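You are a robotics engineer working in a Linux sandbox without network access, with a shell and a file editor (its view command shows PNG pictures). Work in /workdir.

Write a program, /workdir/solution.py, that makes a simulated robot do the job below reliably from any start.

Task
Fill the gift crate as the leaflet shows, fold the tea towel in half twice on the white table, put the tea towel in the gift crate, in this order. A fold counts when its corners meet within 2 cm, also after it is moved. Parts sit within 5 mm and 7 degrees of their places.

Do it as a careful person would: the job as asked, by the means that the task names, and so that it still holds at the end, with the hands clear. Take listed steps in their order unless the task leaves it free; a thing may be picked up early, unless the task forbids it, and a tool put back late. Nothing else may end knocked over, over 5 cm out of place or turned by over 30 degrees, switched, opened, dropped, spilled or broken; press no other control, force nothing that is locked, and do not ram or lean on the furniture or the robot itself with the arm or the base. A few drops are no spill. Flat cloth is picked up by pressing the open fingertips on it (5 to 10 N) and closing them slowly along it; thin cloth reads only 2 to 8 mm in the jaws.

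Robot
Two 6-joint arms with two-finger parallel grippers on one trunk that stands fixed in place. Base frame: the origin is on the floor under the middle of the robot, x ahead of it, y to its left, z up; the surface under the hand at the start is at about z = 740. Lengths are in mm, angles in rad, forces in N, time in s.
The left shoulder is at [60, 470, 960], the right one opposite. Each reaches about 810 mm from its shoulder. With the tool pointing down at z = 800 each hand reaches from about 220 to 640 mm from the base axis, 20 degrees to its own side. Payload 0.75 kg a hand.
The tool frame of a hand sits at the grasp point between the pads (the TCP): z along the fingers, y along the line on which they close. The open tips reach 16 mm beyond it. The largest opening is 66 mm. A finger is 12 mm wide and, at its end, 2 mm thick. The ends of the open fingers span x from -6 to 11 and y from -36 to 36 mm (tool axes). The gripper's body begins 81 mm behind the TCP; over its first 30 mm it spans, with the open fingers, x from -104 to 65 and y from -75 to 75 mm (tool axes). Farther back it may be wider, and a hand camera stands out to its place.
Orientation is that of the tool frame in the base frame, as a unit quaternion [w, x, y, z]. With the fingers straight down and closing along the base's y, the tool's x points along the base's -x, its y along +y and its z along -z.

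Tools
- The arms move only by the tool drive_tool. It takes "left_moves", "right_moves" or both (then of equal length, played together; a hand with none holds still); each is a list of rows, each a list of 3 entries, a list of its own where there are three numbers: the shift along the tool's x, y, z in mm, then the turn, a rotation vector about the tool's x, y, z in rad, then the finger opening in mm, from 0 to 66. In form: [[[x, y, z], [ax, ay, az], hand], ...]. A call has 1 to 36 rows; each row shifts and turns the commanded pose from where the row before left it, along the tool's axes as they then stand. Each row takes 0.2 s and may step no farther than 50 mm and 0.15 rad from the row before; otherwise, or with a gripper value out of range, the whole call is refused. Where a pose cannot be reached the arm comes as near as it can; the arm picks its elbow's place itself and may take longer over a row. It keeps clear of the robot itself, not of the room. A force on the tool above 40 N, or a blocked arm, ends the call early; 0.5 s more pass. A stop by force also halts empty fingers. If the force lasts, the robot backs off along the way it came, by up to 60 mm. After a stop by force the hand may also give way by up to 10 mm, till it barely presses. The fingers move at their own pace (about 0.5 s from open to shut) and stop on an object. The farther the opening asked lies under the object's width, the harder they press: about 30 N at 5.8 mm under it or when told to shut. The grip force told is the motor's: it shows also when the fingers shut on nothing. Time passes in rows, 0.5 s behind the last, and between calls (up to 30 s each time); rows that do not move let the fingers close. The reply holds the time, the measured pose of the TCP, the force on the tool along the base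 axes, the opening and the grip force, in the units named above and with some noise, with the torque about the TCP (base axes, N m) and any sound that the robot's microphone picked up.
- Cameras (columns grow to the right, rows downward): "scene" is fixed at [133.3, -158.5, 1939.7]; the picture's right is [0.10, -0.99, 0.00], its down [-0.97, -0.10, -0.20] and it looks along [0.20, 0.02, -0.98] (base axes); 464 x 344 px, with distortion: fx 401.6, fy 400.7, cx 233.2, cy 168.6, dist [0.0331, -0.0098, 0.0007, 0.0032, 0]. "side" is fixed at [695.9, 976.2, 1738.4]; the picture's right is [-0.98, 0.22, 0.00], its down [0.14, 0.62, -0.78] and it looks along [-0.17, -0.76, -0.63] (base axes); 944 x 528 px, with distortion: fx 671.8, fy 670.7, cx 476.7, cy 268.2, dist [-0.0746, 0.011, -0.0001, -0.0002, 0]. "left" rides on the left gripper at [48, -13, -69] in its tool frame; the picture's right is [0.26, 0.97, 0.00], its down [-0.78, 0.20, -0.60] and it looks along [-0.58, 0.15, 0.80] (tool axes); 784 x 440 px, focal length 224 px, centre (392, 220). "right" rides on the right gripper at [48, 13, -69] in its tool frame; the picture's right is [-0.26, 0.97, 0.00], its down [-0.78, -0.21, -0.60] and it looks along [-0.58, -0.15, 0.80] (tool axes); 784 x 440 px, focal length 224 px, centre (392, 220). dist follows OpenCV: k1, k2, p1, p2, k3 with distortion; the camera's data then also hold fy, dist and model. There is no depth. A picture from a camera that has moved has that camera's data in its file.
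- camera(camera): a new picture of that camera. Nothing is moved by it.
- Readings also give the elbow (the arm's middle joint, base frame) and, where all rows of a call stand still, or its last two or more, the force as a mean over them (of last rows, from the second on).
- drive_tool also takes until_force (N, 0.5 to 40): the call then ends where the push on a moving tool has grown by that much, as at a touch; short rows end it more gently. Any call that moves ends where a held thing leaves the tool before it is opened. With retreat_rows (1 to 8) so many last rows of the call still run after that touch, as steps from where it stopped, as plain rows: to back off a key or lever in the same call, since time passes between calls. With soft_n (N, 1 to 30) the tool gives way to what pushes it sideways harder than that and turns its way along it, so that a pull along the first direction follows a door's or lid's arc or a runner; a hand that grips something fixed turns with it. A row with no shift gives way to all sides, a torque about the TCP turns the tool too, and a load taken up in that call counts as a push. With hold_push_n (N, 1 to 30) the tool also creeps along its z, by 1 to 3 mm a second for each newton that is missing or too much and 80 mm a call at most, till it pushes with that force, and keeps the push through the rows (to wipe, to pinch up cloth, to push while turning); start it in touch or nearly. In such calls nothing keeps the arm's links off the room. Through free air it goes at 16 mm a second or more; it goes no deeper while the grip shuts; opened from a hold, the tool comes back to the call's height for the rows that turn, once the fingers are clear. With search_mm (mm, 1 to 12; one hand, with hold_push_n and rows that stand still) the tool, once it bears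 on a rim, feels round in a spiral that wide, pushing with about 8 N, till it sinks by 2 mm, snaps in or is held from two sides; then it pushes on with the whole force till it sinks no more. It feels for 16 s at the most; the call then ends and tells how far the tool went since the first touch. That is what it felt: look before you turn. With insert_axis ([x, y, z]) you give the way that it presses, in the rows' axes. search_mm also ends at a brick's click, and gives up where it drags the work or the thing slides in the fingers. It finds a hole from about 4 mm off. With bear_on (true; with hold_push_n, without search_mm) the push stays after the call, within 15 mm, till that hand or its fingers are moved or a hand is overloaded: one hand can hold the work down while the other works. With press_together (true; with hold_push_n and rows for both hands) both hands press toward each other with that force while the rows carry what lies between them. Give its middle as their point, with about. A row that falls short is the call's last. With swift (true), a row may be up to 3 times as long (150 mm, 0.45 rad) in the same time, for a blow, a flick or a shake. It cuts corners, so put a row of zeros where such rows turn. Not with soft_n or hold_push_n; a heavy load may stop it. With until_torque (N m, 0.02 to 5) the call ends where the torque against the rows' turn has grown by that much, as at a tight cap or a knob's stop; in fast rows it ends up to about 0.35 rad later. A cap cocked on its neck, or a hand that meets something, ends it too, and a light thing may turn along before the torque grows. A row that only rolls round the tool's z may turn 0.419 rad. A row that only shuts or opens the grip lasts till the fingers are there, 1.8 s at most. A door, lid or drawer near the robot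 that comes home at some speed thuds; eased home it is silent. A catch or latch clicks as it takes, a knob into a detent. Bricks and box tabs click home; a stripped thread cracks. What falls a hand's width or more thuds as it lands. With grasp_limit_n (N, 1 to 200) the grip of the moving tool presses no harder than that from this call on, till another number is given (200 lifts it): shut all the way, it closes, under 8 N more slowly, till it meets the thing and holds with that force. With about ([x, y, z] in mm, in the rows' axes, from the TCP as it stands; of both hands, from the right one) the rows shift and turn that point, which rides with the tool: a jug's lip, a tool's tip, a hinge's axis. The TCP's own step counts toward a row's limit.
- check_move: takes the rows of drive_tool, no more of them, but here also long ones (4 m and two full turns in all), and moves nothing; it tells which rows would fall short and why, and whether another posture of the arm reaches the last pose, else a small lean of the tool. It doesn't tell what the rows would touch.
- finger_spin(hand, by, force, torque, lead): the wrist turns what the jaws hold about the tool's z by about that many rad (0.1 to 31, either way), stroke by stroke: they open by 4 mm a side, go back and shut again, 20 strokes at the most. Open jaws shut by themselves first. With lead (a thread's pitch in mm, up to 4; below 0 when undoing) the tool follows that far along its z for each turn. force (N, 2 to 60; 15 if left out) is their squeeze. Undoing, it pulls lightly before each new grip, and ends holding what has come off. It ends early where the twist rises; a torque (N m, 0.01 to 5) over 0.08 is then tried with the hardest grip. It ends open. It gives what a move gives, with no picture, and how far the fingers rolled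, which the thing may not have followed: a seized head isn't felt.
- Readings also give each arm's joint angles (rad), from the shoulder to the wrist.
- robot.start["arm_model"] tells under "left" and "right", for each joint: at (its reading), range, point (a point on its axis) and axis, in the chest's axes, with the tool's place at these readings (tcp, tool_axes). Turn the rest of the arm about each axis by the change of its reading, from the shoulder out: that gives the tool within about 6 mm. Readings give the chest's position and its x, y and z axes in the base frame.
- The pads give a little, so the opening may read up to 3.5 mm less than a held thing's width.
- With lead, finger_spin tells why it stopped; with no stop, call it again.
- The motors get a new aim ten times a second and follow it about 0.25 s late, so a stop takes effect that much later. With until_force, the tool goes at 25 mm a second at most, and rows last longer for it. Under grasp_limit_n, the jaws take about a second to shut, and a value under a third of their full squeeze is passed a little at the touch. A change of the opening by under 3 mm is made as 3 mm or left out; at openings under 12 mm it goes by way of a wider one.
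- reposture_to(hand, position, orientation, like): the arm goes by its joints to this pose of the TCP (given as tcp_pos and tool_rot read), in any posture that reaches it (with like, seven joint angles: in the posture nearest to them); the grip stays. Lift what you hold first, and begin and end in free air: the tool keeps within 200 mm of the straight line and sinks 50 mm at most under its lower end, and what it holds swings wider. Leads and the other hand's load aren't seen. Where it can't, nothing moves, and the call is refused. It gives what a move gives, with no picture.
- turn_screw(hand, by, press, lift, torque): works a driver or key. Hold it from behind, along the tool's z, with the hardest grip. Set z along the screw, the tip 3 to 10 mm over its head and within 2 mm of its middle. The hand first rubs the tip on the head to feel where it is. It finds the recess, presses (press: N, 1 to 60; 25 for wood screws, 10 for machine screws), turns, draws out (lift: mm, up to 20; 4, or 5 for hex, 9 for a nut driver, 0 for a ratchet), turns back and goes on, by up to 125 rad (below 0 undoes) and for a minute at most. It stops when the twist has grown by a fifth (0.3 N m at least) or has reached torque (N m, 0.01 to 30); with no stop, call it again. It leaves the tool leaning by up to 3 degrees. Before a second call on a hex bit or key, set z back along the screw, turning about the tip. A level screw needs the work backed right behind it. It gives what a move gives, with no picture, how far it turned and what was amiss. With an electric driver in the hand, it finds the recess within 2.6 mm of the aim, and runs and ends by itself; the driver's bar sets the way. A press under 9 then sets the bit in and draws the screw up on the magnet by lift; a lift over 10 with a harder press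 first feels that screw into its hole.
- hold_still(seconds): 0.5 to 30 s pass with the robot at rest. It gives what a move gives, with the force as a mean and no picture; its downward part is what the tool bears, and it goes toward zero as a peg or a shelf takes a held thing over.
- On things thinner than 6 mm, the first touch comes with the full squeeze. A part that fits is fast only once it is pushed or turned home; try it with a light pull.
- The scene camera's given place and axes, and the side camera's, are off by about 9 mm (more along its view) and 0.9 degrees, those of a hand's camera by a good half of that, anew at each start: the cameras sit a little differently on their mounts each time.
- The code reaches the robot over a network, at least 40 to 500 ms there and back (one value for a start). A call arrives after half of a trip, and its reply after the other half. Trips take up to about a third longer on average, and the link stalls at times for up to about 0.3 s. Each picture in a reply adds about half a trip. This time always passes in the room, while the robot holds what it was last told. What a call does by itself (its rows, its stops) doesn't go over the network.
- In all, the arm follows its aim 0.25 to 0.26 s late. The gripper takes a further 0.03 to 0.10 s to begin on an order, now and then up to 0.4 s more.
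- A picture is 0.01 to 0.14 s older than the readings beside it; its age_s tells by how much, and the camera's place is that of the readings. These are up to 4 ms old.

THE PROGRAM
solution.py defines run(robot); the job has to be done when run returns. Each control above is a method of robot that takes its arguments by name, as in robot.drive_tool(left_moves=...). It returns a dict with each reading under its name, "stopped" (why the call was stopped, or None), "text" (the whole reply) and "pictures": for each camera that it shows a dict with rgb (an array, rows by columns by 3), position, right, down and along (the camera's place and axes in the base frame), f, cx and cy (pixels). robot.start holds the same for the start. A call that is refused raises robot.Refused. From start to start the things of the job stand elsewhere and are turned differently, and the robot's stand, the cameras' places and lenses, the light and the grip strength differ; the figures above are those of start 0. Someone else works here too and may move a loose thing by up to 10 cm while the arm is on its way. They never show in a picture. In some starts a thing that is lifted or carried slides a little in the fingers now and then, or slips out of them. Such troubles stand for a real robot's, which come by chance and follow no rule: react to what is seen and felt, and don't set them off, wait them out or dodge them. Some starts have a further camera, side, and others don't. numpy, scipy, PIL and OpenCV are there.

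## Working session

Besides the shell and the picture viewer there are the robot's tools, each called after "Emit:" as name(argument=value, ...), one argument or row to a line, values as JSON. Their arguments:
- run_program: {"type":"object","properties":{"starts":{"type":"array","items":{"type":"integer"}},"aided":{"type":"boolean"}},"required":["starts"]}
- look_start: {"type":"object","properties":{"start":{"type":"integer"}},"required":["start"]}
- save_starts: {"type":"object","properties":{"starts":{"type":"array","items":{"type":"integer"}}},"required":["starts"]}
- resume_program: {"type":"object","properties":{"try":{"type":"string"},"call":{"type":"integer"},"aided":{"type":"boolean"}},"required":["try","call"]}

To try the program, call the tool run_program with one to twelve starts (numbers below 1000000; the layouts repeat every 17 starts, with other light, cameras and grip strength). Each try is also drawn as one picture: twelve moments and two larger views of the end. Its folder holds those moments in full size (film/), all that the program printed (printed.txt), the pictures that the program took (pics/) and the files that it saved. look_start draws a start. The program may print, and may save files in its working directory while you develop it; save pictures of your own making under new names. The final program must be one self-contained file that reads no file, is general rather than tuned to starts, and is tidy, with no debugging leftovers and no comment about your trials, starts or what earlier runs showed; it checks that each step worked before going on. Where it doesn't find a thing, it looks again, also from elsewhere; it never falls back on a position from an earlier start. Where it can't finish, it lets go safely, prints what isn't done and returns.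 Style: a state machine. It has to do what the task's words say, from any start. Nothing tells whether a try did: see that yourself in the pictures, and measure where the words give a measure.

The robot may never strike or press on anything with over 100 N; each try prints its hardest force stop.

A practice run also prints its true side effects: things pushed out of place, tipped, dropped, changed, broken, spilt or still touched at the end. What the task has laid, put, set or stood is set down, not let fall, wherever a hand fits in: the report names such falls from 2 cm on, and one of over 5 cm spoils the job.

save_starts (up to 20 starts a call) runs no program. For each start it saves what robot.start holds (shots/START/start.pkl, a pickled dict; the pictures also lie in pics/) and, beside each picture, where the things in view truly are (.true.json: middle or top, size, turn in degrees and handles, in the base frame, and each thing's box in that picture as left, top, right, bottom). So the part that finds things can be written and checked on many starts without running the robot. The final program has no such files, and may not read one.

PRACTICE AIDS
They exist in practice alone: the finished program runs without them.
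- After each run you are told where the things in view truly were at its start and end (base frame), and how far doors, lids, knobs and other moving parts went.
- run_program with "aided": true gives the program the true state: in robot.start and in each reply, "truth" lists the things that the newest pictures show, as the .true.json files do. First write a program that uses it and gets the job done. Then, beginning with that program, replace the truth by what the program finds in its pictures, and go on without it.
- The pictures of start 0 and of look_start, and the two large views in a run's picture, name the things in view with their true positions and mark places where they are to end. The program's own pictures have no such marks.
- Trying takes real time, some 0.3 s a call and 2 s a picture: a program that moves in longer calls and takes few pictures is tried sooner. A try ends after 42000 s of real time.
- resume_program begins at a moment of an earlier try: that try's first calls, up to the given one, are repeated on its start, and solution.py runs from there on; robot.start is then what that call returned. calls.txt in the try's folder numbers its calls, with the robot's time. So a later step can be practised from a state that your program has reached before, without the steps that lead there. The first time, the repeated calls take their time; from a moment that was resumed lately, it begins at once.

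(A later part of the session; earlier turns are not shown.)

View /workdir/tmp/b.png

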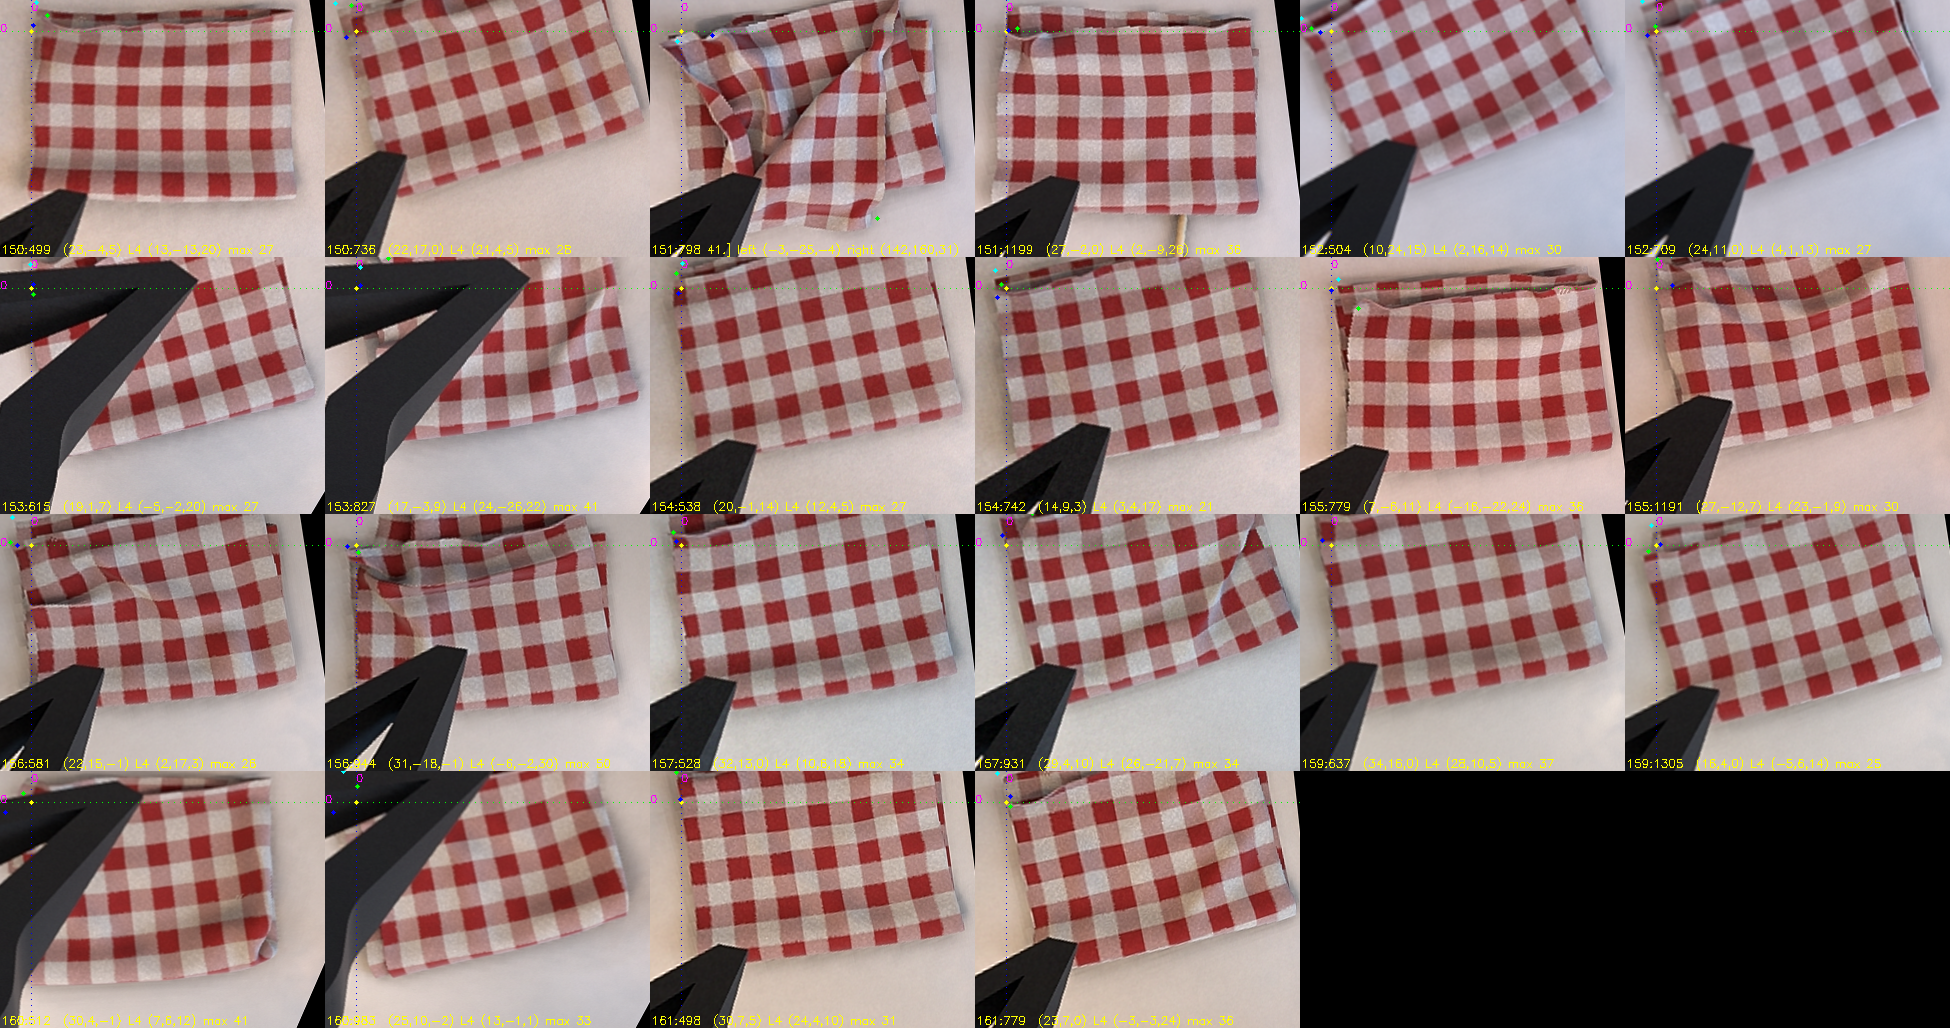

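View /workdir/tmp/a.png

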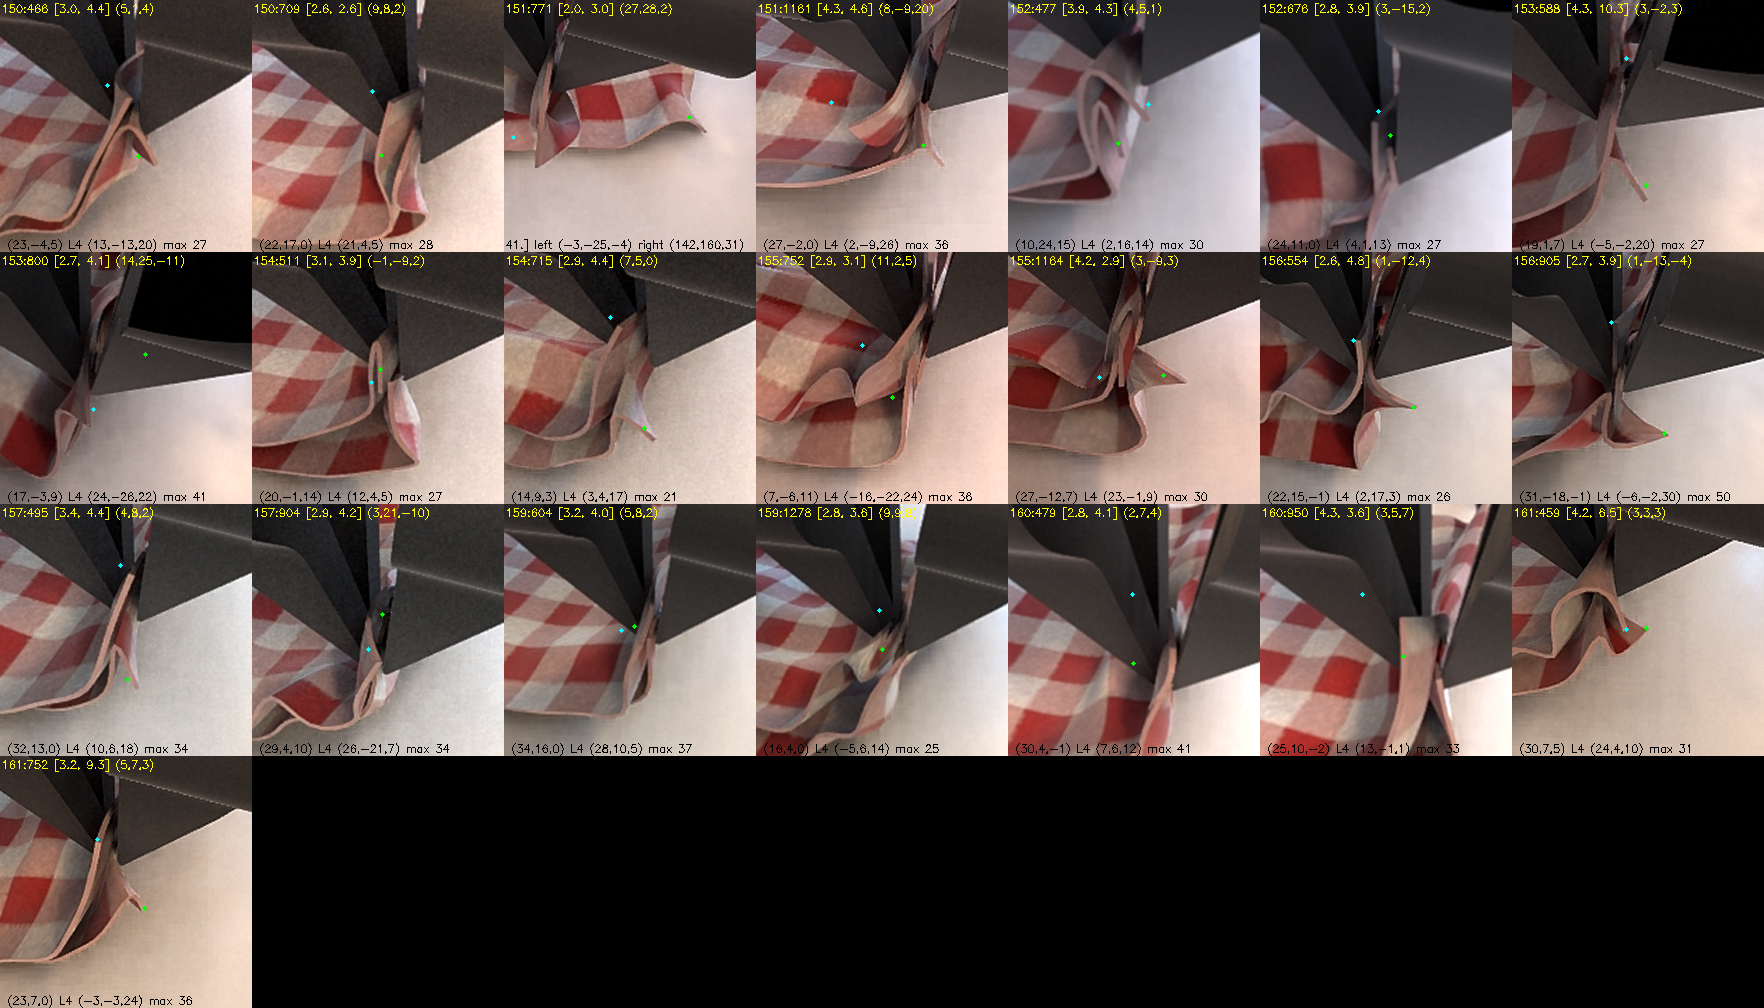

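```bash
cd /workdir; cat src/c_arm.py
```

```text
# --------------------------------------------------------------------------
# The arms: kinematics, shape, and the error between reading and true pose
# --------------------------------------------------------------------------

OPEN = 66.0
TIP = vec(3, 0, 16)  # middle of the fingertips in the tool frame
PADS = pose(TIP - 6 * UP)  # where the pads bear on a rigid thing
FLANGE = np.array([[0.0, 0, 1], [0, 1, 0], [-1, 0, 0]])

# One finger in the tool frame, y counted from its pad: straight edges and convex parts.
FINGER_EDGES = [((-2.1, 0.33, 14.7), (-23.6, 6.3, -44.7)), ((7.0, 0.1, 17.95), (-0.2, 0.0, 17.7)),
                ((14.9, 14.75, -12.0), (8.9, 2.35, 17.2)), ((8.0, 2.2, -21.9), (11.3, 4.2, -39.6)),
                ((11.5, 5.9, -50.95), (2.0, 6.2, -50.75))]
FINGER_PARTS = [
    [(8, 0, 18), (-1, 0, 18), (9, 2, 17), (-1, 2, 17), (15, 15, -12), (-12, 15, -12),
     (19, 4, -37), (20, 24, -37), (-26, 7, -50), (-26, 25, -50)],
    [(x, y, z) for x, z in ((20, -36), (28, -44), (30, -50), (19, -80), (-26, -50), (-26, -80)) for y in (5, 27)]]
# The rest of the hand: rail, housing, camera and wrist.
PALM_PARTS = [box((-32, -75, -111), (24, 75, -81)),
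              [(x, y, z) for x, z in ((-104, -97), (-114, -119), (-68, -138), (-32, -134), (-32, -108))
               for y in (-25, 25)],
              box((24, -22, -92), (65, 22, -68)), box((-38, -38, -220), (38, 38, -111))]
PALM = np.vstack(PALM_PARTS)

# Joint zeros, place and tilt of the arm's foot, and the camera's seat: how far each may be off.
ARM_SPREAD = np.r_[vec(0.8, 0.7, 0.7, 2.5, 1.8, 2.5) * DEG, 7, 7, 7, vec(0.15, 0.15) * DEG,
                   3.5, 3.5, 3.5, vec(0.35, 0.35, 0.35) * DEG]
# How far each joint trails its command, and what a stretched arm adds to that.
FRICTION = vec(2.4, 4.0, 6.6, 3.0, 4.0, 1.8) / 1000
STRETCH_FRICTION = vec(0, 9.7, 0, 0, 0, 0) / 1000
STRETCH_SAG = vec(0, 17, 11, 0, 0, 0) / 1000


class Arm:
    def __init__(self, side, start):
        model = start["arm_model"][side]
        self.side = side
        self.outward = 1 if side == "left" else -1
        self.signs = vec(-self.outward, 1, 1, -self.outward, 1, -self.outward)
        points = np.array(model["point"])
        self.shoulder = points[1] + start["chest position"]
        self.upper, self.fore = norm(points[3] - points[1]), norm(points[5] - points[3])
        self.length = norm(model["tcp"] - points[5])
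        self.limits = np.delete(np.array(model["range"]), 2, 0)
        at = np.delete(model["at"], 2) * self.signs
        elbow = points[3] - points[1]
        self.crook = math.atan2(elbow @ toward(at[0]), elbow[2]) - at[1]
        self.error = np.zeros(len(ARM_SPREAD))
        self.read(start)
        self.seat = inv(self.reading) @ camera_pose(start["pictures"][side])
        self.opening = min(self.width, OPEN)
        self.rest()

    def rest(self):
        """Take it that the arm is told to stay where it is."""
        self.command, self.aim = self.reading, self.solve(self.reading)
        self.trim, self.play = np.zeros(6), np.zeros(6)

    def read(self, reply):
        w, x, y, z = reply[self.side + "_tool_rot"]
        self.reading = pose(reply[self.side + "_tcp_pos"], Rotation.from_quat([x, y, z, w]).as_matrix())
        self.joints = np.delete(reply[self.side + "_joint angles"], 2) * self.signs
        self.force = np.array(reply[self.side + "_force"])
        self.width, self.grasp = reply[self.side + "_width"], reply[self.side + "_grasp_force"]

    def links(self, q):
        """Elbow, wrist and tool pose for joint angles."""
        R = rot(q[0] * UP)
        elbow = self.shoulder + R @ rot((q[1] + self.crook) * EY)[:, 2] * self.upper
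        R = R @ rot((q[1] + q[2] - math.pi / 2) * EY)
        wrist = elbow + R[:, 0] * self.fore
        R = R @ rot(q[3] * EX) @ rot(q[4] * EY)
        return elbow, wrist, pose(wrist + R[:, 0] * self.length, R @ rot(q[5] * EX) @ FLANGE)

    def solve(self, T):
        """Joint angles for a tool pose as it is read, or for the nearest one in reach."""
        w = T[:3, 3] - T[:3, 2] * self.length - self.shoulder
        d, rise = min(max(norm(w), 100), self.upper + self.fore - 1), math.asin(w[2] / norm(w))
        lift = rise + math.acos((self.upper ** 2 + d * d - self.fore ** 2) / (2 * self.upper * d))
        pitch = math.acos((self.fore ** 2 + d * d - self.upper ** 2) / (2 * self.fore * d)) - rise
        M = (rot(heading(w) * UP) @ rot(pitch * EY)).T @ T[:3, :3] @ FLANGE.T
        return vec(heading(w), math.pi / 2 - lift - self.crook, pitch + lift + self.crook,
                   math.atan2(M[1, 0], -M[2, 0]), math.acos(min(1, M[0, 0])), math.atan2(M[0, 1], M[0, 2]))

    def foot(self, error):
        return pose(self.shoulder) @ twist(np.r_[error[6:11], 0]) @ pose(-self.shoulder)

    def deviation(self, q, error):
        """The motion that takes the pose read at these joint angles to the true one."""
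        return self.foot(error) @ self.links(q + error[:6])[2] @ inv(self.links(q)[2])

    def joints_for(self, T):
        """The joint readings with which the tool is truly at T."""
        return self.solve(inv(self.foot(self.error)) @ T) - self.error[:6]

    def pose_at(self, q):
        return self.foot(self.error) @ self.links(q + self.error[:6])[2]

    def strain(self, T):
        """How awkward it is to hold the tool at T; infinite where it is out of easy reach."""
        spare = self.upper + self.fore - norm(T[:3, 3] - T[:3, 2] * self.length - self.shoulder - self.error[6:9])
        if not 8 < spare < 470:
            return math.inf
        q = self.joints_for(T)
        if q[4] < 0.22 or (q < self.limits[:, 0] + 0.04).any() or (q > self.limits[:, 1] - 0.04).any():
            return math.inf
        return 3 * ramp(spare, 90, 8) ** 2 + 2 * ramp(q[4], 0.7, 0.22) ** 2 + (q[3] / 2) ** 2 + (q[5] / 3) ** 4

    def between(self, A, B, step, eased=False):
        """Poses after A up to B, about `step` mm apart, with the joints turning evenly and no hump on the way."""
        q0, q1 = self.joints_for(A), self.joints_for(B)

        def at(s):
            T = self.pose_at(q0 + (q1 - q0) * s)
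            return shifted(T, (A[2, 3] + (B[2, 3] - A[2, 3]) * s - T[2, 3]) * UP)
        track = [at(s) for s in np.linspace(0, 1, 7)]
        effort = 6 * max(max(norm(g[:3]), 300 * norm(g[3:])) for g in map(gap, track, track[1:]))
        pace = np.ones(math.ceil(effort / step + 0.01))
        pace = np.r_[0.4, pace, 0.4] if eased else pace
        return [at(s) for s in pace.cumsum() / pace.sum()]

    @property
    def pose(self):
        return self.deviation(self.joints, self.error) @ self.reading

    @property
    def goal(self):
        """The true pose that the arm was last sent to."""
        return self.pose_at(self.aim)

    @property
    def camera(self):
        return nudged(self.seat, self.error[11:])

    def parts(self):
        """Convex parts of the whole arm as it stands."""
        elbow, wrist, _ = self.links(self.joints)
        cube, T = box((-36,) * 3, (36,) * 3), self.pose
        return ([apply(T, part) for part in fingers(FINGER_PARTS, self.width) + PALM_PARTS]
                + [np.vstack([elbow + cube, end + cube]) for end in (wrist, self.shoulder)])


def fingers(shapes, width):
    """Shapes of one finger, placed for both fingers at an opening."""
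    return [(np.array(shape) + EY * width / 2) * (1, side, 1) for side in (-1, 1) for shape in shapes]


@functools.lru_cache(None)
def hand(opening):
    return Solid(*fingers(FINGER_PARTS, opening), *PALM_PARTS)


class Path:
    """Rows for one arm, given as true poses. Each joint is led by as much as its friction holds it back."""

    def __init__(self, arm):
        self.arm, self.rows = arm, []
        self.end, self.opening = arm.goal, arm.opening
        self.trim, self.play, self.wanted = arm.trim, arm.play, arm.aim + arm.trim

    def add(self, T):
        arm = self.arm
        aim = arm.joints_for(T)
        self.play = np.clip(self.play + (aim + self.trim - self.wanted) / 0.0008, -1, 1)
        self.end, self.wanted = T, aim + self.trim
        stretch = norm((T[:3, 3] - 100 * T[:3, 2] - arm.shoulder)[:2]) / 500
        lead = self.play * (FRICTION + stretch * STRETCH_FRICTION) - stretch * STRETCH_SAG
        self.rows.append((arm.links(self.wanted + lead)[2], self.opening, aim, self.trim, self.play))
        return self

    def correct(self, gain=1.0, height=True):
        """Make up for what the arm stands off its goal; with height false, only sideways."""
        arm = self.arm
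        goal = arm.goal if height else pose(at_height(arm.goal[:3, 3], arm.pose[2, 3]), arm.goal[:3, :3])
        self.trim = np.clip(self.trim + gain * (arm.joints_for(goal) - arm.joints_for(arm.pose)), -0.05, 0.05)
        return self

    def open(self, opening):
        """Set the opening for the rows that follow."""
        self.opening = float(np.clip(opening, 0, OPEN))
        return self

    def wait(self, rows):
        for _ in range(rows):
            self.add(self.end)
        return self

    def line(self, T, step=40.0, rows=None):
        """Straight to T, at most `step` mm a row. A correction fades on the way."""
        first, way = self.end, gap(self.end, T)
        rows = rows or math.ceil(max(norm(way[:3]) / step, norm(way[3:]) / min(0.13, step / 150), 1))
        for i in range(rows):
            self.trim = self.trim * (1 - 0.8 * ramp(norm(way[:3]), 70, 130)) ** (1 / rows)
            self.add(nudged(first, way * (i + 1) / rows))
        return self

    def glide(self, T, point, rows):
        """To T with a point of the tool going straight, and the joints turning about evenly."""
        q0, q1, begin, end = *map(self.arm.joints_for, (self.end, T)), apply(self.end, point), apply(T, point)
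        for s in np.arange(1, rows + 1) / rows:
            turned = self.arm.pose_at(q0 + (q1 - q0) * s)
            self.trim = self.trim * (1 - 0.8 * ramp(norm(end - begin), 70, 130)) ** (1 / rows)
            self.add(shifted(turned, begin + (end - begin) * s - apply(turned, point)))
        return self

    def by(self, d, step=40.0):
        return self.line(shifted(self.end, d), step)

    def swing(self, T, step=100.0):
        """To T with all joints turning evenly."""
        track, trim = self.arm.between(self.end, T, step, eased=True), self.trim
        for i, place in enumerate(track, 1):
            self.trim = trim * (1 - i / len(track))
            self.add(place)
        return self
```

```bash
cd /workdir && cat src/g_bench.py; cat src/d_rig.py | sed -n 95,210p
```

```text
# --------------------------------------------------------------------------
# The bench: what stands where, and moving and looking among it
# --------------------------------------------------------------------------

WORK_AREA, CELL = ((190, -680), (810, 520)), 3.0
FLOOR = floor_plan(*WORK_AREA, CELL, TABLE)


def near(T, reach):
    return T[:2, 3] - reach, T[:2, 3] + reach


def at_floor(grid, points):
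    """The values under points of a grid that is laid out like FLOOR."""
    return sample(grid, (np.asarray(points) - FLOOR[0, 0])[:, 1::-1] / CELL)


def standing(T, z=TABLE):
    return level(at_height(T[:3, 3], z), heading(T[:3, 0]))


def table_edges(view):
    """Where the white table ends toward the robot, and on the left."""
    light = np.nan_to_num(view.read(view.shades.min(-1), FLOOR), nan=-3)
    x, y = FLOOR[:, 0, 0], FLOOR[0, :, 1]
    along_x = np.percentile(light[:, abs(y) < 330], 70, axis=1)
    along_y = np.percentile(light[abs(x - 460) < 150], 70, axis=0)
    rise, fall = (ndimage.gaussian_filter1d(np.exp(profile), 2, order=1) for profile in (along_x, along_y))
    return x[(rise * (x < 340)).argmax()], y[(fall * (y > 250)).argmin()]


class Bench(Rig):
    def __init__(self, robot):
        super().__init__(robot)
        self.parts = leaflet_parts()
        self.marks = {}  # model: landmark, for the things that stand still
        self.fixtures = {}  # model: pose, for the holder, the leaflet and the block
        self.heap = []  # the room that the crumpled towel takes up, as an obstacle
        self.edges = None  # the table's near x and its left y

    @property
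    def crate(self):
        return self.marks[CRATE].pose

    def other(self, arm):
        return self.left if arm is self.right else self.right

    def nearest(self, point):
        return self.left if point[1] > 0 else self.right

    def resting(self, model, T):
        """The pose near T in which a thing stands or lies on the table or the crate's floor; T if it leans on something."""
        middle = model.middle
        ground = TABLE + Crate.FLOOR * (abs(apply(inv(self.crate) @ T, middle)[:2]).max() < Crate.INNER)
        flat = level(at_height(apply(T, middle), ground), heading(T[:3, 2]) + math.pi / 2) @ model.lying
        for still in (standing(T, ground), flat):
            if still[:3, 2] @ T[:3, 2] > 0.98 and norm(apply(still, middle) - apply(T, middle)) < 7:
                return still
        return T

    def forget(self, part):
        """The part, with its stand, no longer serves as a landmark."""
        self.marks = {model: mark for model, mark in self.marks.items() if part.model not in model.members}

    def load(self, arm):
        return next((part for part in self.parts if part.arm is arm), None)

    def things(self, without=None):
        """The rigid things on the table, each with its pose."""
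        found = list(self.fixtures.items())
        found += [(part.model, part.pose) for part in self.parts
                  if part.pose is not None and part is not without and not part.packed]
        if CRATE in self.marks:
            found += [(CRATE, self.crate)] + [(part.model, self.crate @ part.home) for part in self.parts if part.packed]
        return found

    def obstacles(self, without=None):
        return [(ROOM, pose(-5 * UP))] + self.things(without)

    def surroundings(self, arm):
        """All that an arm has to pass: the obstacles, the towel, and the other arm with its load."""
        other = self.other(arm)
        found, load = self.obstacles() + [(hand(round(other.width)), other.pose)], self.load(other)
        found += [(Solid(other.parts()[-2]), pose())] + self.heap
        return found + ([] if load is None else [(load.model, other.pose @ load.in_hand)])

    def free_space(self, things):
        """For each point of FLOOR, how far it is from these things and from the table's edges."""
        free = ((FLOOR[..., 0] > self.edges[0]) & (FLOOR[..., 1] < self.edges[1])).astype(np.uint8)
        for solid, T in things:
            cells = (apply(T, solid.points) - FLOOR[0, 0])[:, 1::-1] / CELL
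            cv2.fillConvexPoly(free, cv2.convexHull(cells.round().astype(np.int32)), 0)
        return ndimage.distance_transform_edt(free) * CELL

    def way(self, arm, T, opening=None):
        return route(arm, T, arm.opening if opening is None else opening, self.load(arm), self.surroundings(arm))

    def go(self, arm, T, opening=None):
        self.move(self.way(arm, T, opening))

    def aside(self, arm):
        """The way to a place where the arm covers nothing; with a load it stays over the table."""
        place = (280, 690 * arm.outward, 990) if self.load(arm) is None else (360, 435 * arm.outward - 135, 920)
        return self.way(arm, pose(place, downward(0.3 * arm.outward)))

    def park(self):
        self.move(*map(self.aside, self.arms))

    def make_way(self, arm, T, reach):
        if norm(arm.pose[:3, 3] - T[:3, 3]) < reach:
            self.move(self.aside(arm))

    def squeeze(self, arm, opening):
        self.move(Path(arm).open(opening).wait(1))

    def withdraw(self, arm, d, step=12.0):
        """Go straight by d, as far as that is in reach."""
        self.move(Path(arm).line(reachable(arm, arm.goal, d), step))

    def peek(self, arm, point, distance, yaw=0.0, lean=0.25):
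        self.go(arm, gaze(arm, point, distance, yaw, lean), OPEN)
        return self.look(arm)

    def mark(self, model, view, fit):
        self.marks[model] = self.survey.landmark(fit.pose)
        self.sighted(view, self.marks[model], fit)

    def recognise(self, view, model, shift=4.0, turn=0.015):
        """Look for a standing thing where it was, and learn from it. Tells whether it shows there."""
        pivot = None if view.arm is None else pose(view.arm.pose[:3, 3])
        fit = model.fit(view, self.marks[model].pose, shift, turn, pivot)
        seen = fit.merit > 0.5 and fit.used.mean() > (0.15 if model is CRATE else 0.5)
        dbg('  rec', view.arm and view.arm.side, model.colour, len(model.parts), fit.count, fit.merit, g6(fit.x)) if fit.count else 0  # DEV
        if seen:
            self.sighted(view, self.marks[model], fit)
        return seen

    def observe(self, view, first=None):
        """Learn from all the standing things in a view, beginning with one that may be far off."""
        if view.arm is not None and view.arm.width > 50:
            self.seat_camera(view)
        if first is None or self.recognise(view, first, 7.0, 0.035):
            for model in [model for model in self.marks if model is not first]:
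                self.recognise(view, model)

    def views(self, last=None):
        """Views to look for a thing in, each with its area: where it was last, then from above, then from all around."""
        if last is not None:
            yield self.peek(self.nearest(last[:3, 3]), at_height(last[:3, 3], TABLE), 330), near(last, 150)
        self.park()
        yield self.look(), WORK_AREA
        spots = [vec(x, y, TABLE) for x in (620, 380) for y in (330, 110, -110, -330, -550)]
        for spot in spots if last is None else sorted(spots, key=lambda spot: norm(spot - last[:3, 3])):
            seeker = self.nearest(spot)
            self.move(self.aside(self.other(seeker)))
            yield self.peek(seeker, spot, 380), near(pose(spot), 230)

    def search(self, find):
        """The first view that shows a thing, and the fit in it."""
        for view, area in self.views():
            fit = find(view, *area)
            dbg('  search', view.arm and view.arm.side, fit and fit.merit, fit and fit.pose[:3, 3])  # DEV
            if fit is not None:
                return view, fit
        raise Trouble("it is nowhere to be seen")

    def acquire(self, arm, model, find, distance):
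        """First sight of a landmark by a hand whose camera may still be off by some degrees."""
        place = self.marks[model].pose
        for yaw, lean in ((0, 0.1), (0.5, 0.3), (-0.5, 0.3)):
            view = self.peek(arm, place[:3, 3], distance, yaw, lean)
            rough = find(view, *near(place, 90))
            guesses = [place]
            if rough is not None:
                turn = wrap(heading(rough.pose[:3, 0]) - heading(place[:3, 0]), math.pi / 2)
                guesses.append(level(rough.pose[:3, 3], heading(place[:3, 0]) + turn))
            fit = max((model.fit(view, guess, shift, 0.05, pose(pivot[:3, 3])) for guess in guesses
                       for shift, pivot in ((18, arm.pose), (10, guess))), key=lambda fit: fit.merit)
            dbg('  acquire', arm.side, rough and rough.merit, fit.count, fit.merit, g6(fit.x))  # DEV
            if fit.merit > 0.45 and fit.used.mean() > 0.4:
                return view, fit
        raise Trouble("the hand's camera does not show it")

    def locate_crate(self):
        """Find the crate and which way it faces, and calibrate the right arm on it."""
        def weigh(view, fit):
            pivot = None if view.arm is None else pose(view.arm.pose[:3, 3])
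            first = fit.pose @ QUARTERS[-round(heading((inv(mark.first) @ fit.pose)[:3, 0]) / (math.pi / 2))]
            fits = [CRATE.fit(view, first @ turn, 2, 0.008, pivot) for turn in QUARTERS]
            best = max(fits, key=lambda fit: fit.merit)
            dbg('  crate', fit.count, [round(f.merit, 2) for f in fits], g6(fit.x))  # DEV
            if best.merit > 0.5:
                self.sighted(view, mark, best)
            merits[:] += [fit.merit for fit in fits]
            mark.turn = QUARTERS[merits.argmax()]
        self.marks.pop(CRATE, None)
        view, fit = self.search(find_crate)
        mark, merits = self.survey.landmark(fit.pose), np.zeros(4)
        self.marks[CRATE] = mark
        weigh(view, fit)
        weigh(*self.acquire(self.right, CRATE, find_crate, 330))
        for distance, yaw, lean in ((280, 0.7, 0.5), (250, 1.6, 0.1), (250, -0.6, -0.1), (220, -1.5, 0.5)):
            view = self.peek(self.right, self.crate[:3, 3], distance, yaw, lean)
            self.seat_camera(view)
            weigh(view, CRATE.fit(view, self.crate, 7, 0.035, pose(self.right.pose[:3, 3])))

    def follow_crate(self):
        """See from above whether the crate has been moved."""
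        self.park()
        view, before = self.masked(self.look()), self.crate
        fit = find_crate(view, *near(before, 130))
        if fit is not None:
            turned = min((fit.pose @ turn for turn in QUARTERS), key=lambda T: norm(gap(before, T)[3:]))
            dbg('  follow', g6(gap(before, turned)))  # DEV
            if norm(gap(before, turned) * (1, 1, 0, 0, 0, 150)) > 8:
                self.mark(CRATE, view, CRATE.fit(view, standing(turned), (4, 4, 1), 0.012))

    def masked(self, view, without=None, models=()):
        """The view with all the parts hidden that are packed or held, and the things of some models."""
        view = copy.copy(view)
        placed = [apply(T, piece) for model, T in self.things() if model in models for piece in model.parts]
        for part in self.parts:
            if part is not without and (part.packed or part.arm is not None):
                T = self.crate @ part.home if part.packed else part.arm.pose @ part.in_hand
                placed += [apply(T, piece) for piece in part.model.parts]
        view.hidden = view.hidden | view.cover(placed, 1 if models else 3)
        return view

    def towel_pixels(self, view):
        """The largest patches of red checks in a view, as a mask."""
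        jars = view.cover([apply(T, model.points) for model, T in self.things() if model in JARS.values()], 3)
        red = (view.shades @ vec(1, -1.8, 0.8) > 0.11) & (view.shades[..., 0] > -1.9) & (view.hidden | jars == 0)
        labels, count = ndimage.label(red, np.ones((3, 3)))
        sizes = np.r_[0, np.bincount(labels.ravel())[1:]]
        return (ndimage.binary_fill_holes((sizes > max(150, sizes.max() / 6))[labels]) > view.hidden).astype(np.uint8)

    def towel_points(self, view, area=WORK_AREA, cell=CELL, z=TABLE + 2):
        """The points of a level grid that the towel covers."""
        plan = floor_plan(*area, cell, z)
        return plan[sample(255 * self.towel_pixels(view), view.project(plan)) > 127]

    def look_at_crate(self, arm):
        """A view of the crate, in which it lies exactly where it is thought to stand. Follows it if it has slid."""
        view = self.look(arm)
        bare = self.masked(view)
        fit = CRATE.fit(bare, self.crate, (4, 4, 2), 0.012, pose(arm.pose[:3, 3]))
        dbg('  crate', arm.side, fit.count, fit.merit, g6(fit.x))  # DEV
        if fit.count >= 15 and fit.score > 0.38:
            if arm is self.right and (norm(fit.x[:2]) > 2.5 or abs(fit.x[5]) > 0.012):
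                self.mark(CRATE, bare, fit)
            else:
                self.sighted(bare, self.marks[CRATE], fit)
            view.T = bare.T if arm is self.right else self.crate @ inv(fit.pose) @ bare.T
        elif fit.count >= 15 and arm is self.right:
            raise Trouble("the crate is not where it was")
        return view

    def check_load(self, part, *views):
        """Make sure that the hand still holds the part, and measure how."""
        arm = part.arm
        if not part.grip.fits(arm.width):
            raise Trouble("it is not in the fingers")
        grip = part.grip.tool @ PADS
        slip = gap(PADS, part.in_hand @ grip) * (1, 0, 1, 0, 1, 0)  # it can move only in the plane of the pads
        belief = Belief(arm.pose @ nudged(PADS, slip) @ inv(grip), (2, 0.6, 2), (0.015, 0.05, 0.015), arm.pose @ PADS)
        for view in views or [self.look(arm)]:
            fit = part.model.refit(self.masked(view, part), belief, self.crate if views else None)
            dbg('  load', view.arm.side, part.name, arm.width, fit.count, fit.merit, g6(fit.x), 'err', err(part, fit.pose), rel_err(self, part, fit.pose))  # DEV
            if fit.merit > 0.35 + 0.35 * ramp(norm(fit.x[3:]), 0.06, 0.14):
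                belief = fit
        part.in_hand = inv(arm.pose) @ belief.pose
            self.survey.register(arm, ARM_SPREAD)
            self.anchor(arm)
            self.seat_camera(self.view(arm, robot.start["pictures"][arm.side]), 1.0)

    def anchor(self, arm):
        """The fingertips lie within some millimetres of where they are read."""
        q, tip = arm.joints, arm.reading[:3, 3]
        self.survey.add([arm], lambda error: (apply(arm.deviation(q, error), tip) - tip) / 5)

    def seat_camera(self, view, scale=0.3):
        """Learn from the fingers in a picture how the hand's camera sits."""
        arm = view.arm
        seat = arm.camera
        outline = np.concatenate([pieces(a, b, 5) for a, b in FINGER_EDGES])
        one, other = fingers([outline], arm.width)
        edges = np.concatenate([one, other[:, ::-1]])
        fit = EdgeFit(View(view.picture, seat), lambda x: apply(seat @ inv(nudged(seat, x)), edges),
                      LIGHTER, ARM_SPREAD[11:] * scale, contrast=0.1)
        if fit.share > 0.5:
            found = nudged(seat, fit.x)
            scaled = whitener(3 * fit.info, 10 * ARM_SPREAD[11:], np.diag(0.03 * ARM_SPREAD[11:]))
            self.survey.add([arm], lambda error: scaled @ gap(found, nudged(arm.seat, error[11:])))

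    def view(self, arm, picture, alone=False):
        view = View(picture, tints=self.tints[arm])
        told = view.T
        view.arm, view.picture = arm, picture
        if arm is None:
            view.owner, view.placed = self.scene, lambda error: nudged(told, error)
        else:
            q, reading = arm.joints, told @ inv(arm.seat)
            view.owner = arm
            view.placed = lambda error: arm.deviation(q, error) @ reading @ nudged(arm.seat, error[11:])
            arm.reading = reading
        view.T = view.placed(view.owner.error)
        for other in [arm] if alone else self.arms:
            view.hidden |= view.cover(other.parts()[:4 if other is arm else None], 1 if arm is None else 2)
        return view

    def look(self, arm=None, alone=False):
        """A new picture from an arm's camera, or from the scene camera; `alone` if the other arm hides nothing."""
        name = "scene" if arm is None else arm.side
        return self.view(arm, self.robot.camera(camera=name)["pictures"][name], alone)

    def sighted(self, view, mark, fit):
        """Tell the survey that a rigid fit in this view shows the landmark."""
        blur = np.r_[(fit.pose[:3, 3] - view.eye) * 0.8 / fit.size, 0, 0, 0]
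        scaled = whitener(fit.info, np.r_[50, 50, 50, 0.3, 0.3, 0.3], np.vstack([np.diag(SIGHTING_NOISE), blur]))
        quarters = round(heading((inv(mark.first) @ fit.pose)[:3, 0]) / (math.pi / 2))
        before, after = inv(fit.pivot) @ view.T, level((0, 0, 0), quarters * math.pi / 2) @ inv(fit.pose) @ fit.pivot
        placed = view.placed

        def residual(camera_error, mark_error):
            return scaled @ gap(np.eye(4), before @ inv(placed(camera_error)) @ mark.placed(mark_error) @ after)
        self.survey.add([view.owner, mark], residual)
        corrected = view.placed(view.owner.error)
        fit.pose, view.T = corrected @ inv(view.T) @ fit.pose, corrected

    def run(self, *paths, **options):
        """Play paths together. Returns None, or why they were stopped; the paths then keep the rows that are left."""
        paths = [path for path in paths if path.rows]
        total = max((len(path.rows) for path in paths), default=0)
        for first in range(0, total, 36):
            moves, swift, states = {}, False, {}
            for path in paths:
                rows = [path.rows[min(i, len(path.rows) - 1)] for i in range(first, min(first + 36, total))]
                steps = [inv(before) @ row[0] for before, row in zip([path.arm.command] + [row[0] for row in rows], rows)]
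                steps = [(step[:3, 3], rotvec(step[:3, :3])) for step in steps]
                swift |= any(norm(shift) > 49.9 or norm(turn) > 0.149 for shift, turn in steps)
                moves[path.arm.side + "_moves"] = [[np.round(shift, 4).tolist(), np.round(turn, 6).tolist(), row[1]]
                                                   for (shift, turn), row in zip(steps, rows)]
                states[path.arm] = rows[-1]
            reply = self.robot.drive_tool(**moves, **options, **({"swift": True} if swift else {}))
            for arm, state in states.items():
                arm.command, arm.opening, arm.aim, arm.trim, arm.play = state
            for arm in self.arms:
                arm.read(reply)
            if reply["stopped"]:
                dbg('STOP', reply["stopped"])  # DEV
                row = re.search(r"row (\d+)", reply["stopped"])
                for path in paths:
                    path.arm.rest()
                    path.rows = path.rows[first + (int(row[1]) - 1 if row else 36):] or path.rows[-1:]
                return reply["stopped"]
            if "out of reach" in reply["text"]:
                dbg('STOP', re.search(".*out of reach.*", reply["text"])[0])  # DEV
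                for path in paths:
                    path.arm.rest()
                    with contextlib.suppress(self.robot.Refused):
                        self.align(path.arm)
                if any(norm(gap(path.end, path.arm.pose)[:3]) > 20 for path in paths):
                    return "it is out of reach"
        return None

    def align(self, arm):
        """Send the arm to where it is by an absolute pose, so that its commanded pose is known."""
        x, y, z, w = Rotation.from_matrix(arm.reading[:3, :3]).as_quat()
        like = np.insert(arm.joints * arm.signs, 2, 0)
        reply = self.robot.reposture_to(hand=arm.side, position=arm.reading[:3, 3].tolist(),
                                        orientation=[w, x, y, z], like=like.tolist())
        arm.rest()
        arm.read(reply)

    def settle(self, *arms, within=1.5, tries=2):
        """Make up for sag and friction until the arms stand at their goals."""
        for _ in range(tries):
            dbg('   off', *[g6(gap(arm.goal, arm.pose)) for arm in arms])  # DEV
            astray = [arm for arm in arms if norm(gap(arm.pose, arm.goal) * (1, 1, 0.5, 50, 50, 100)) > within]
            if not astray:
                return
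            self.move(*(Path(arm).correct().wait(1) for arm in astray))

    def move(self, *paths, **options):
        stopped = self.run(*paths, **options)
        if stopped:
            raise Trouble(stopped)
```

```bash
cd /workdir && ls runs | grep 039; grep -n "scoop" -A32 tmp/i_towel_039.py | sed -n 1,75p; cut -c1-260 runs/039_*/dbg.txt | sed -E 's/\[ *-?[0-9]+\. +-?[0-9]+\. +-?[0-9]+\. *\] ?//g' | grep -v " off " | head -40
```

```text
039_start102
220:    def scoop(self, stack, closed, along, drop, turns):
221-        """Clamp all layers of the towel's right edge in the right hand, `along` that edge from its stacked corners.
222-
223-        The left hand lifts the fold at the edge's other end meanwhile, so that a finger can slide in underneath.
224-        """
225-        bench, left, right = self.bench, self.left, self.right
226-        edge, length = level(stack.tip, heading(closed.tip - stack.tip)), norm(closed.tip - stack.tip)
227-        bench.move(bench.aside(right))
228-        for bite in (30, 35, 40):
229-            self.pinch({left: at_corner(closed, Pinch(vec(52, bite, 0), [math.pi], bite + 14, -EY, drop))})
230-            if self.yaws:
231-                break
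232-        else:
233-            raise Trouble("the fingers do not catch it")
234-        peak = vec(0.84 * length - 30, 64, 0.4 * length)
235-        # The way of the lower fingertip, each place with an opening and a roll that suits the cloth's slope there.
236-        track = [((peak[0] - 25, -20, 70), 50, 0.8), ((peak[0] - 25, -20, 10), 50, 0.8), ((peak[0] - 25, 30, 9), 50, 0.8),
237-                 ((along, 28, 8), 40, 0), ((along, 28, 10), 0, 0)]
238-
239-        def led(R):
240-            rolled = [R @ rot(-roll * UP) for _, _, roll in track]
241-            return [tips_at(apply(edge, point) + axes[:, 1] * opening / 2, axes) for (point, opening, _), axes in zip(track, rolled)]
242-        options, obstacles = [], self.obstacles()
243-        for lean, turn in itertools.product(np.arange(0.35, LEAN_MOST, 0.1), turns):
244-            poses = led(edge[:3, :3] @ downward(turn, lean, turn + math.pi / 2))
245-            if min(clearance(hand(AJAR), T, obstacles, 15) for T in poses) > 14:
246-                for tilt in (0.8, 0.6, 1.0, 1.2):
247-                    T = tips_at(apply(edge, peak), downward(self.yaws[left], tilt))
248-                    room = min(clearance(hand(4), T, [(hand(50), place)]) for place in poses[:3])
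249-                    options.append((max(map(right.strain, poses)) + left.strain(T) - 8 * lean + 5 * abs(turn - turns[0]) + 9 * ramp(room, 26, 12), T, poses))
250-        cost, lifted, *poses = cheapest(options)
251-        if cost == math.inf:
252-            raise Trouble("the hands cannot get there")
--
254:        dbg('  scoop', round(cost, 1), round(math.acos(-shut[2, 2]) / DEG), round(heading(shut[:3, 2]) / DEG), round(math.acos(-lifted[2, 2]) / DEG))  # DEV
255-        self.play(Path(left).line(lifted, 14))
256-        bench.go(right, above, 50)
257-        self.play(Path(right).line(beside, 16))
258-        bench.settle(right, tries=1)
259-        [bench.look(arm) for arm in bench.arms]; side_view(); dbg('  beside', *apply(inv(edge), own() + (3, -2, 0)).round())  # DEV
260-        self.play(Path(right).line(under, 9))
261-        bench.look(right); dbg('  under', *apply(inv(edge), own() + (3, -2, 0)).round())  # DEV
262-        lowered = tips_at(apply(edge, (length - 34, 60, 28)), lifted[:3, :3])
263-        self.play(Path(right).line(shifted(there, 5 * there[:3, 1]), rows=10), Path(left).wait(3).line(lowered, rows=7))
264-        [bench.look(arm) for arm in bench.arms]; dbg('  there', *apply(inv(edge), own() + (3, -2, 0)).round())  # DEV
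265-        path = Path(right)
266-        for opening in (40, 30, 21, 13, 0):
267-            path.open(opening).add(shifted(shut, shut[:3, 1] * max(opening - 6, 0) / 2))
268-        self.play(path.wait(1))
269-        [bench.look(arm) for arm in bench.arms]; dbg('  clamped', right.width, right.grasp, *apply(inv(edge), own() + (3, -2, 0)).round(), gaps())  # DEV
270-        if right.width < CLOTH:
271-            raise Trouble("the fingers do not catch it")
272-        self.yaws[right] = heading(edge[:3, 0])
273-
274-    def stretch(self, most):
275-        """Move the hands apart until the cloth holds them back, or are `most` apart. Gives the length between them."""
276-        def apart(poses):
277-            return apply(poses[0], NIP) - apply(poses[1], NIP)
278-        lags = []
279-        while True:
280-            told = apart([arm.goal for arm in self.bench.arms])
281-            span = norm(apart([arm.pose for arm in self.bench.arms]))
282-            lags.append(norm(told) - span)
283-            if norm(told) > most - 5 or lags[-1] > min(lags) + 10:
284-                dbg('  stretch', span, np.round(lags), self.left.force, self.right.force, *own())  # DEV
285-                return span
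286-            more = min(22, most - norm(told)) / 2
--
569:        self.scoop(stack, spine, DOUBLE_PINCHES[1].point[1], 2.1, (-0.4, -0.2, -0.6))
570-        middle = (stack.tip + spine.tip) / 2 + (0, 110, TOWEL_WIDTH + 15)
571-        half = (spine.tip - stack.tip) * 0.34
572-        for turn in (0, *[(math.pi / 2 - heading(half)) / 3] * 3):
573-            self.yaws, half = {arm: yaw + turn for arm, yaw in self.yaws.items()}, rot(turn * UP) @ half
574-            self.draw([middle + half - 25 * UP, middle - half], steady=0.45)
575-        [self.bench.look(arm) for arm in self.bench.arms]; side_view()  # DEV
[1 624s] == FIRST_FOLD
[2 628s]   drew [2.0, 1.4] | 
[2 628s]   aim ('left', array([331., 164., 742.]), -93, 7) ('right', array([311., -82., 743.]), 87, 14)
[4 630s]   corner left True [272. 190.] -46 0 true 
[5 630s]   corner right True [ 255. -101.] 40 3 true 
[5 630s]   aim ('left', array([313., 163., 742.]), -93, 7) ('right', array([292., -82., 743.]), 87, 14)
[10 636s]   opened [ 7.1 -3.   4.1 -0.7 -0.6 -0. ] [ 4.   1.7  3.5  0.7 -0.4 -0.4] [8, 6, 295, 281, 289, 287]
[13 639s] FOLDED [4, 6, 293, 289, 287, 295]
[15 642s]   sides [210.94723510742188, 304.5524597167969]
[15 642s] == TURN_TOWEL
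[17 645s]   corner right True [ 253. -105.] 40 6 true 
[19 648s]   corner right True [ 461. -119.] 131 3 true 
[20 651s]   aim ('left', array([435., -65., 745.]), -82, 41)
[24 662s]   pressed (6.2, 5.4, array([10.,  8., -1.]), 6) 
[26 664s]   lifted [1.8] 
[26 664s]   scoop -1.5 37 75 34
[33 672s]   beside 
[35 675s]   under 
[38 678s]   there 
[41 681s]   clamped 2.4 33.2 [26, 7, 285, 281, 279, 287]
[41 681s] TROUBLE TURN_TOWEL row 6 steps farther than a row can; nothing moved
[44 681s] == RESCUE_TOWEL
```

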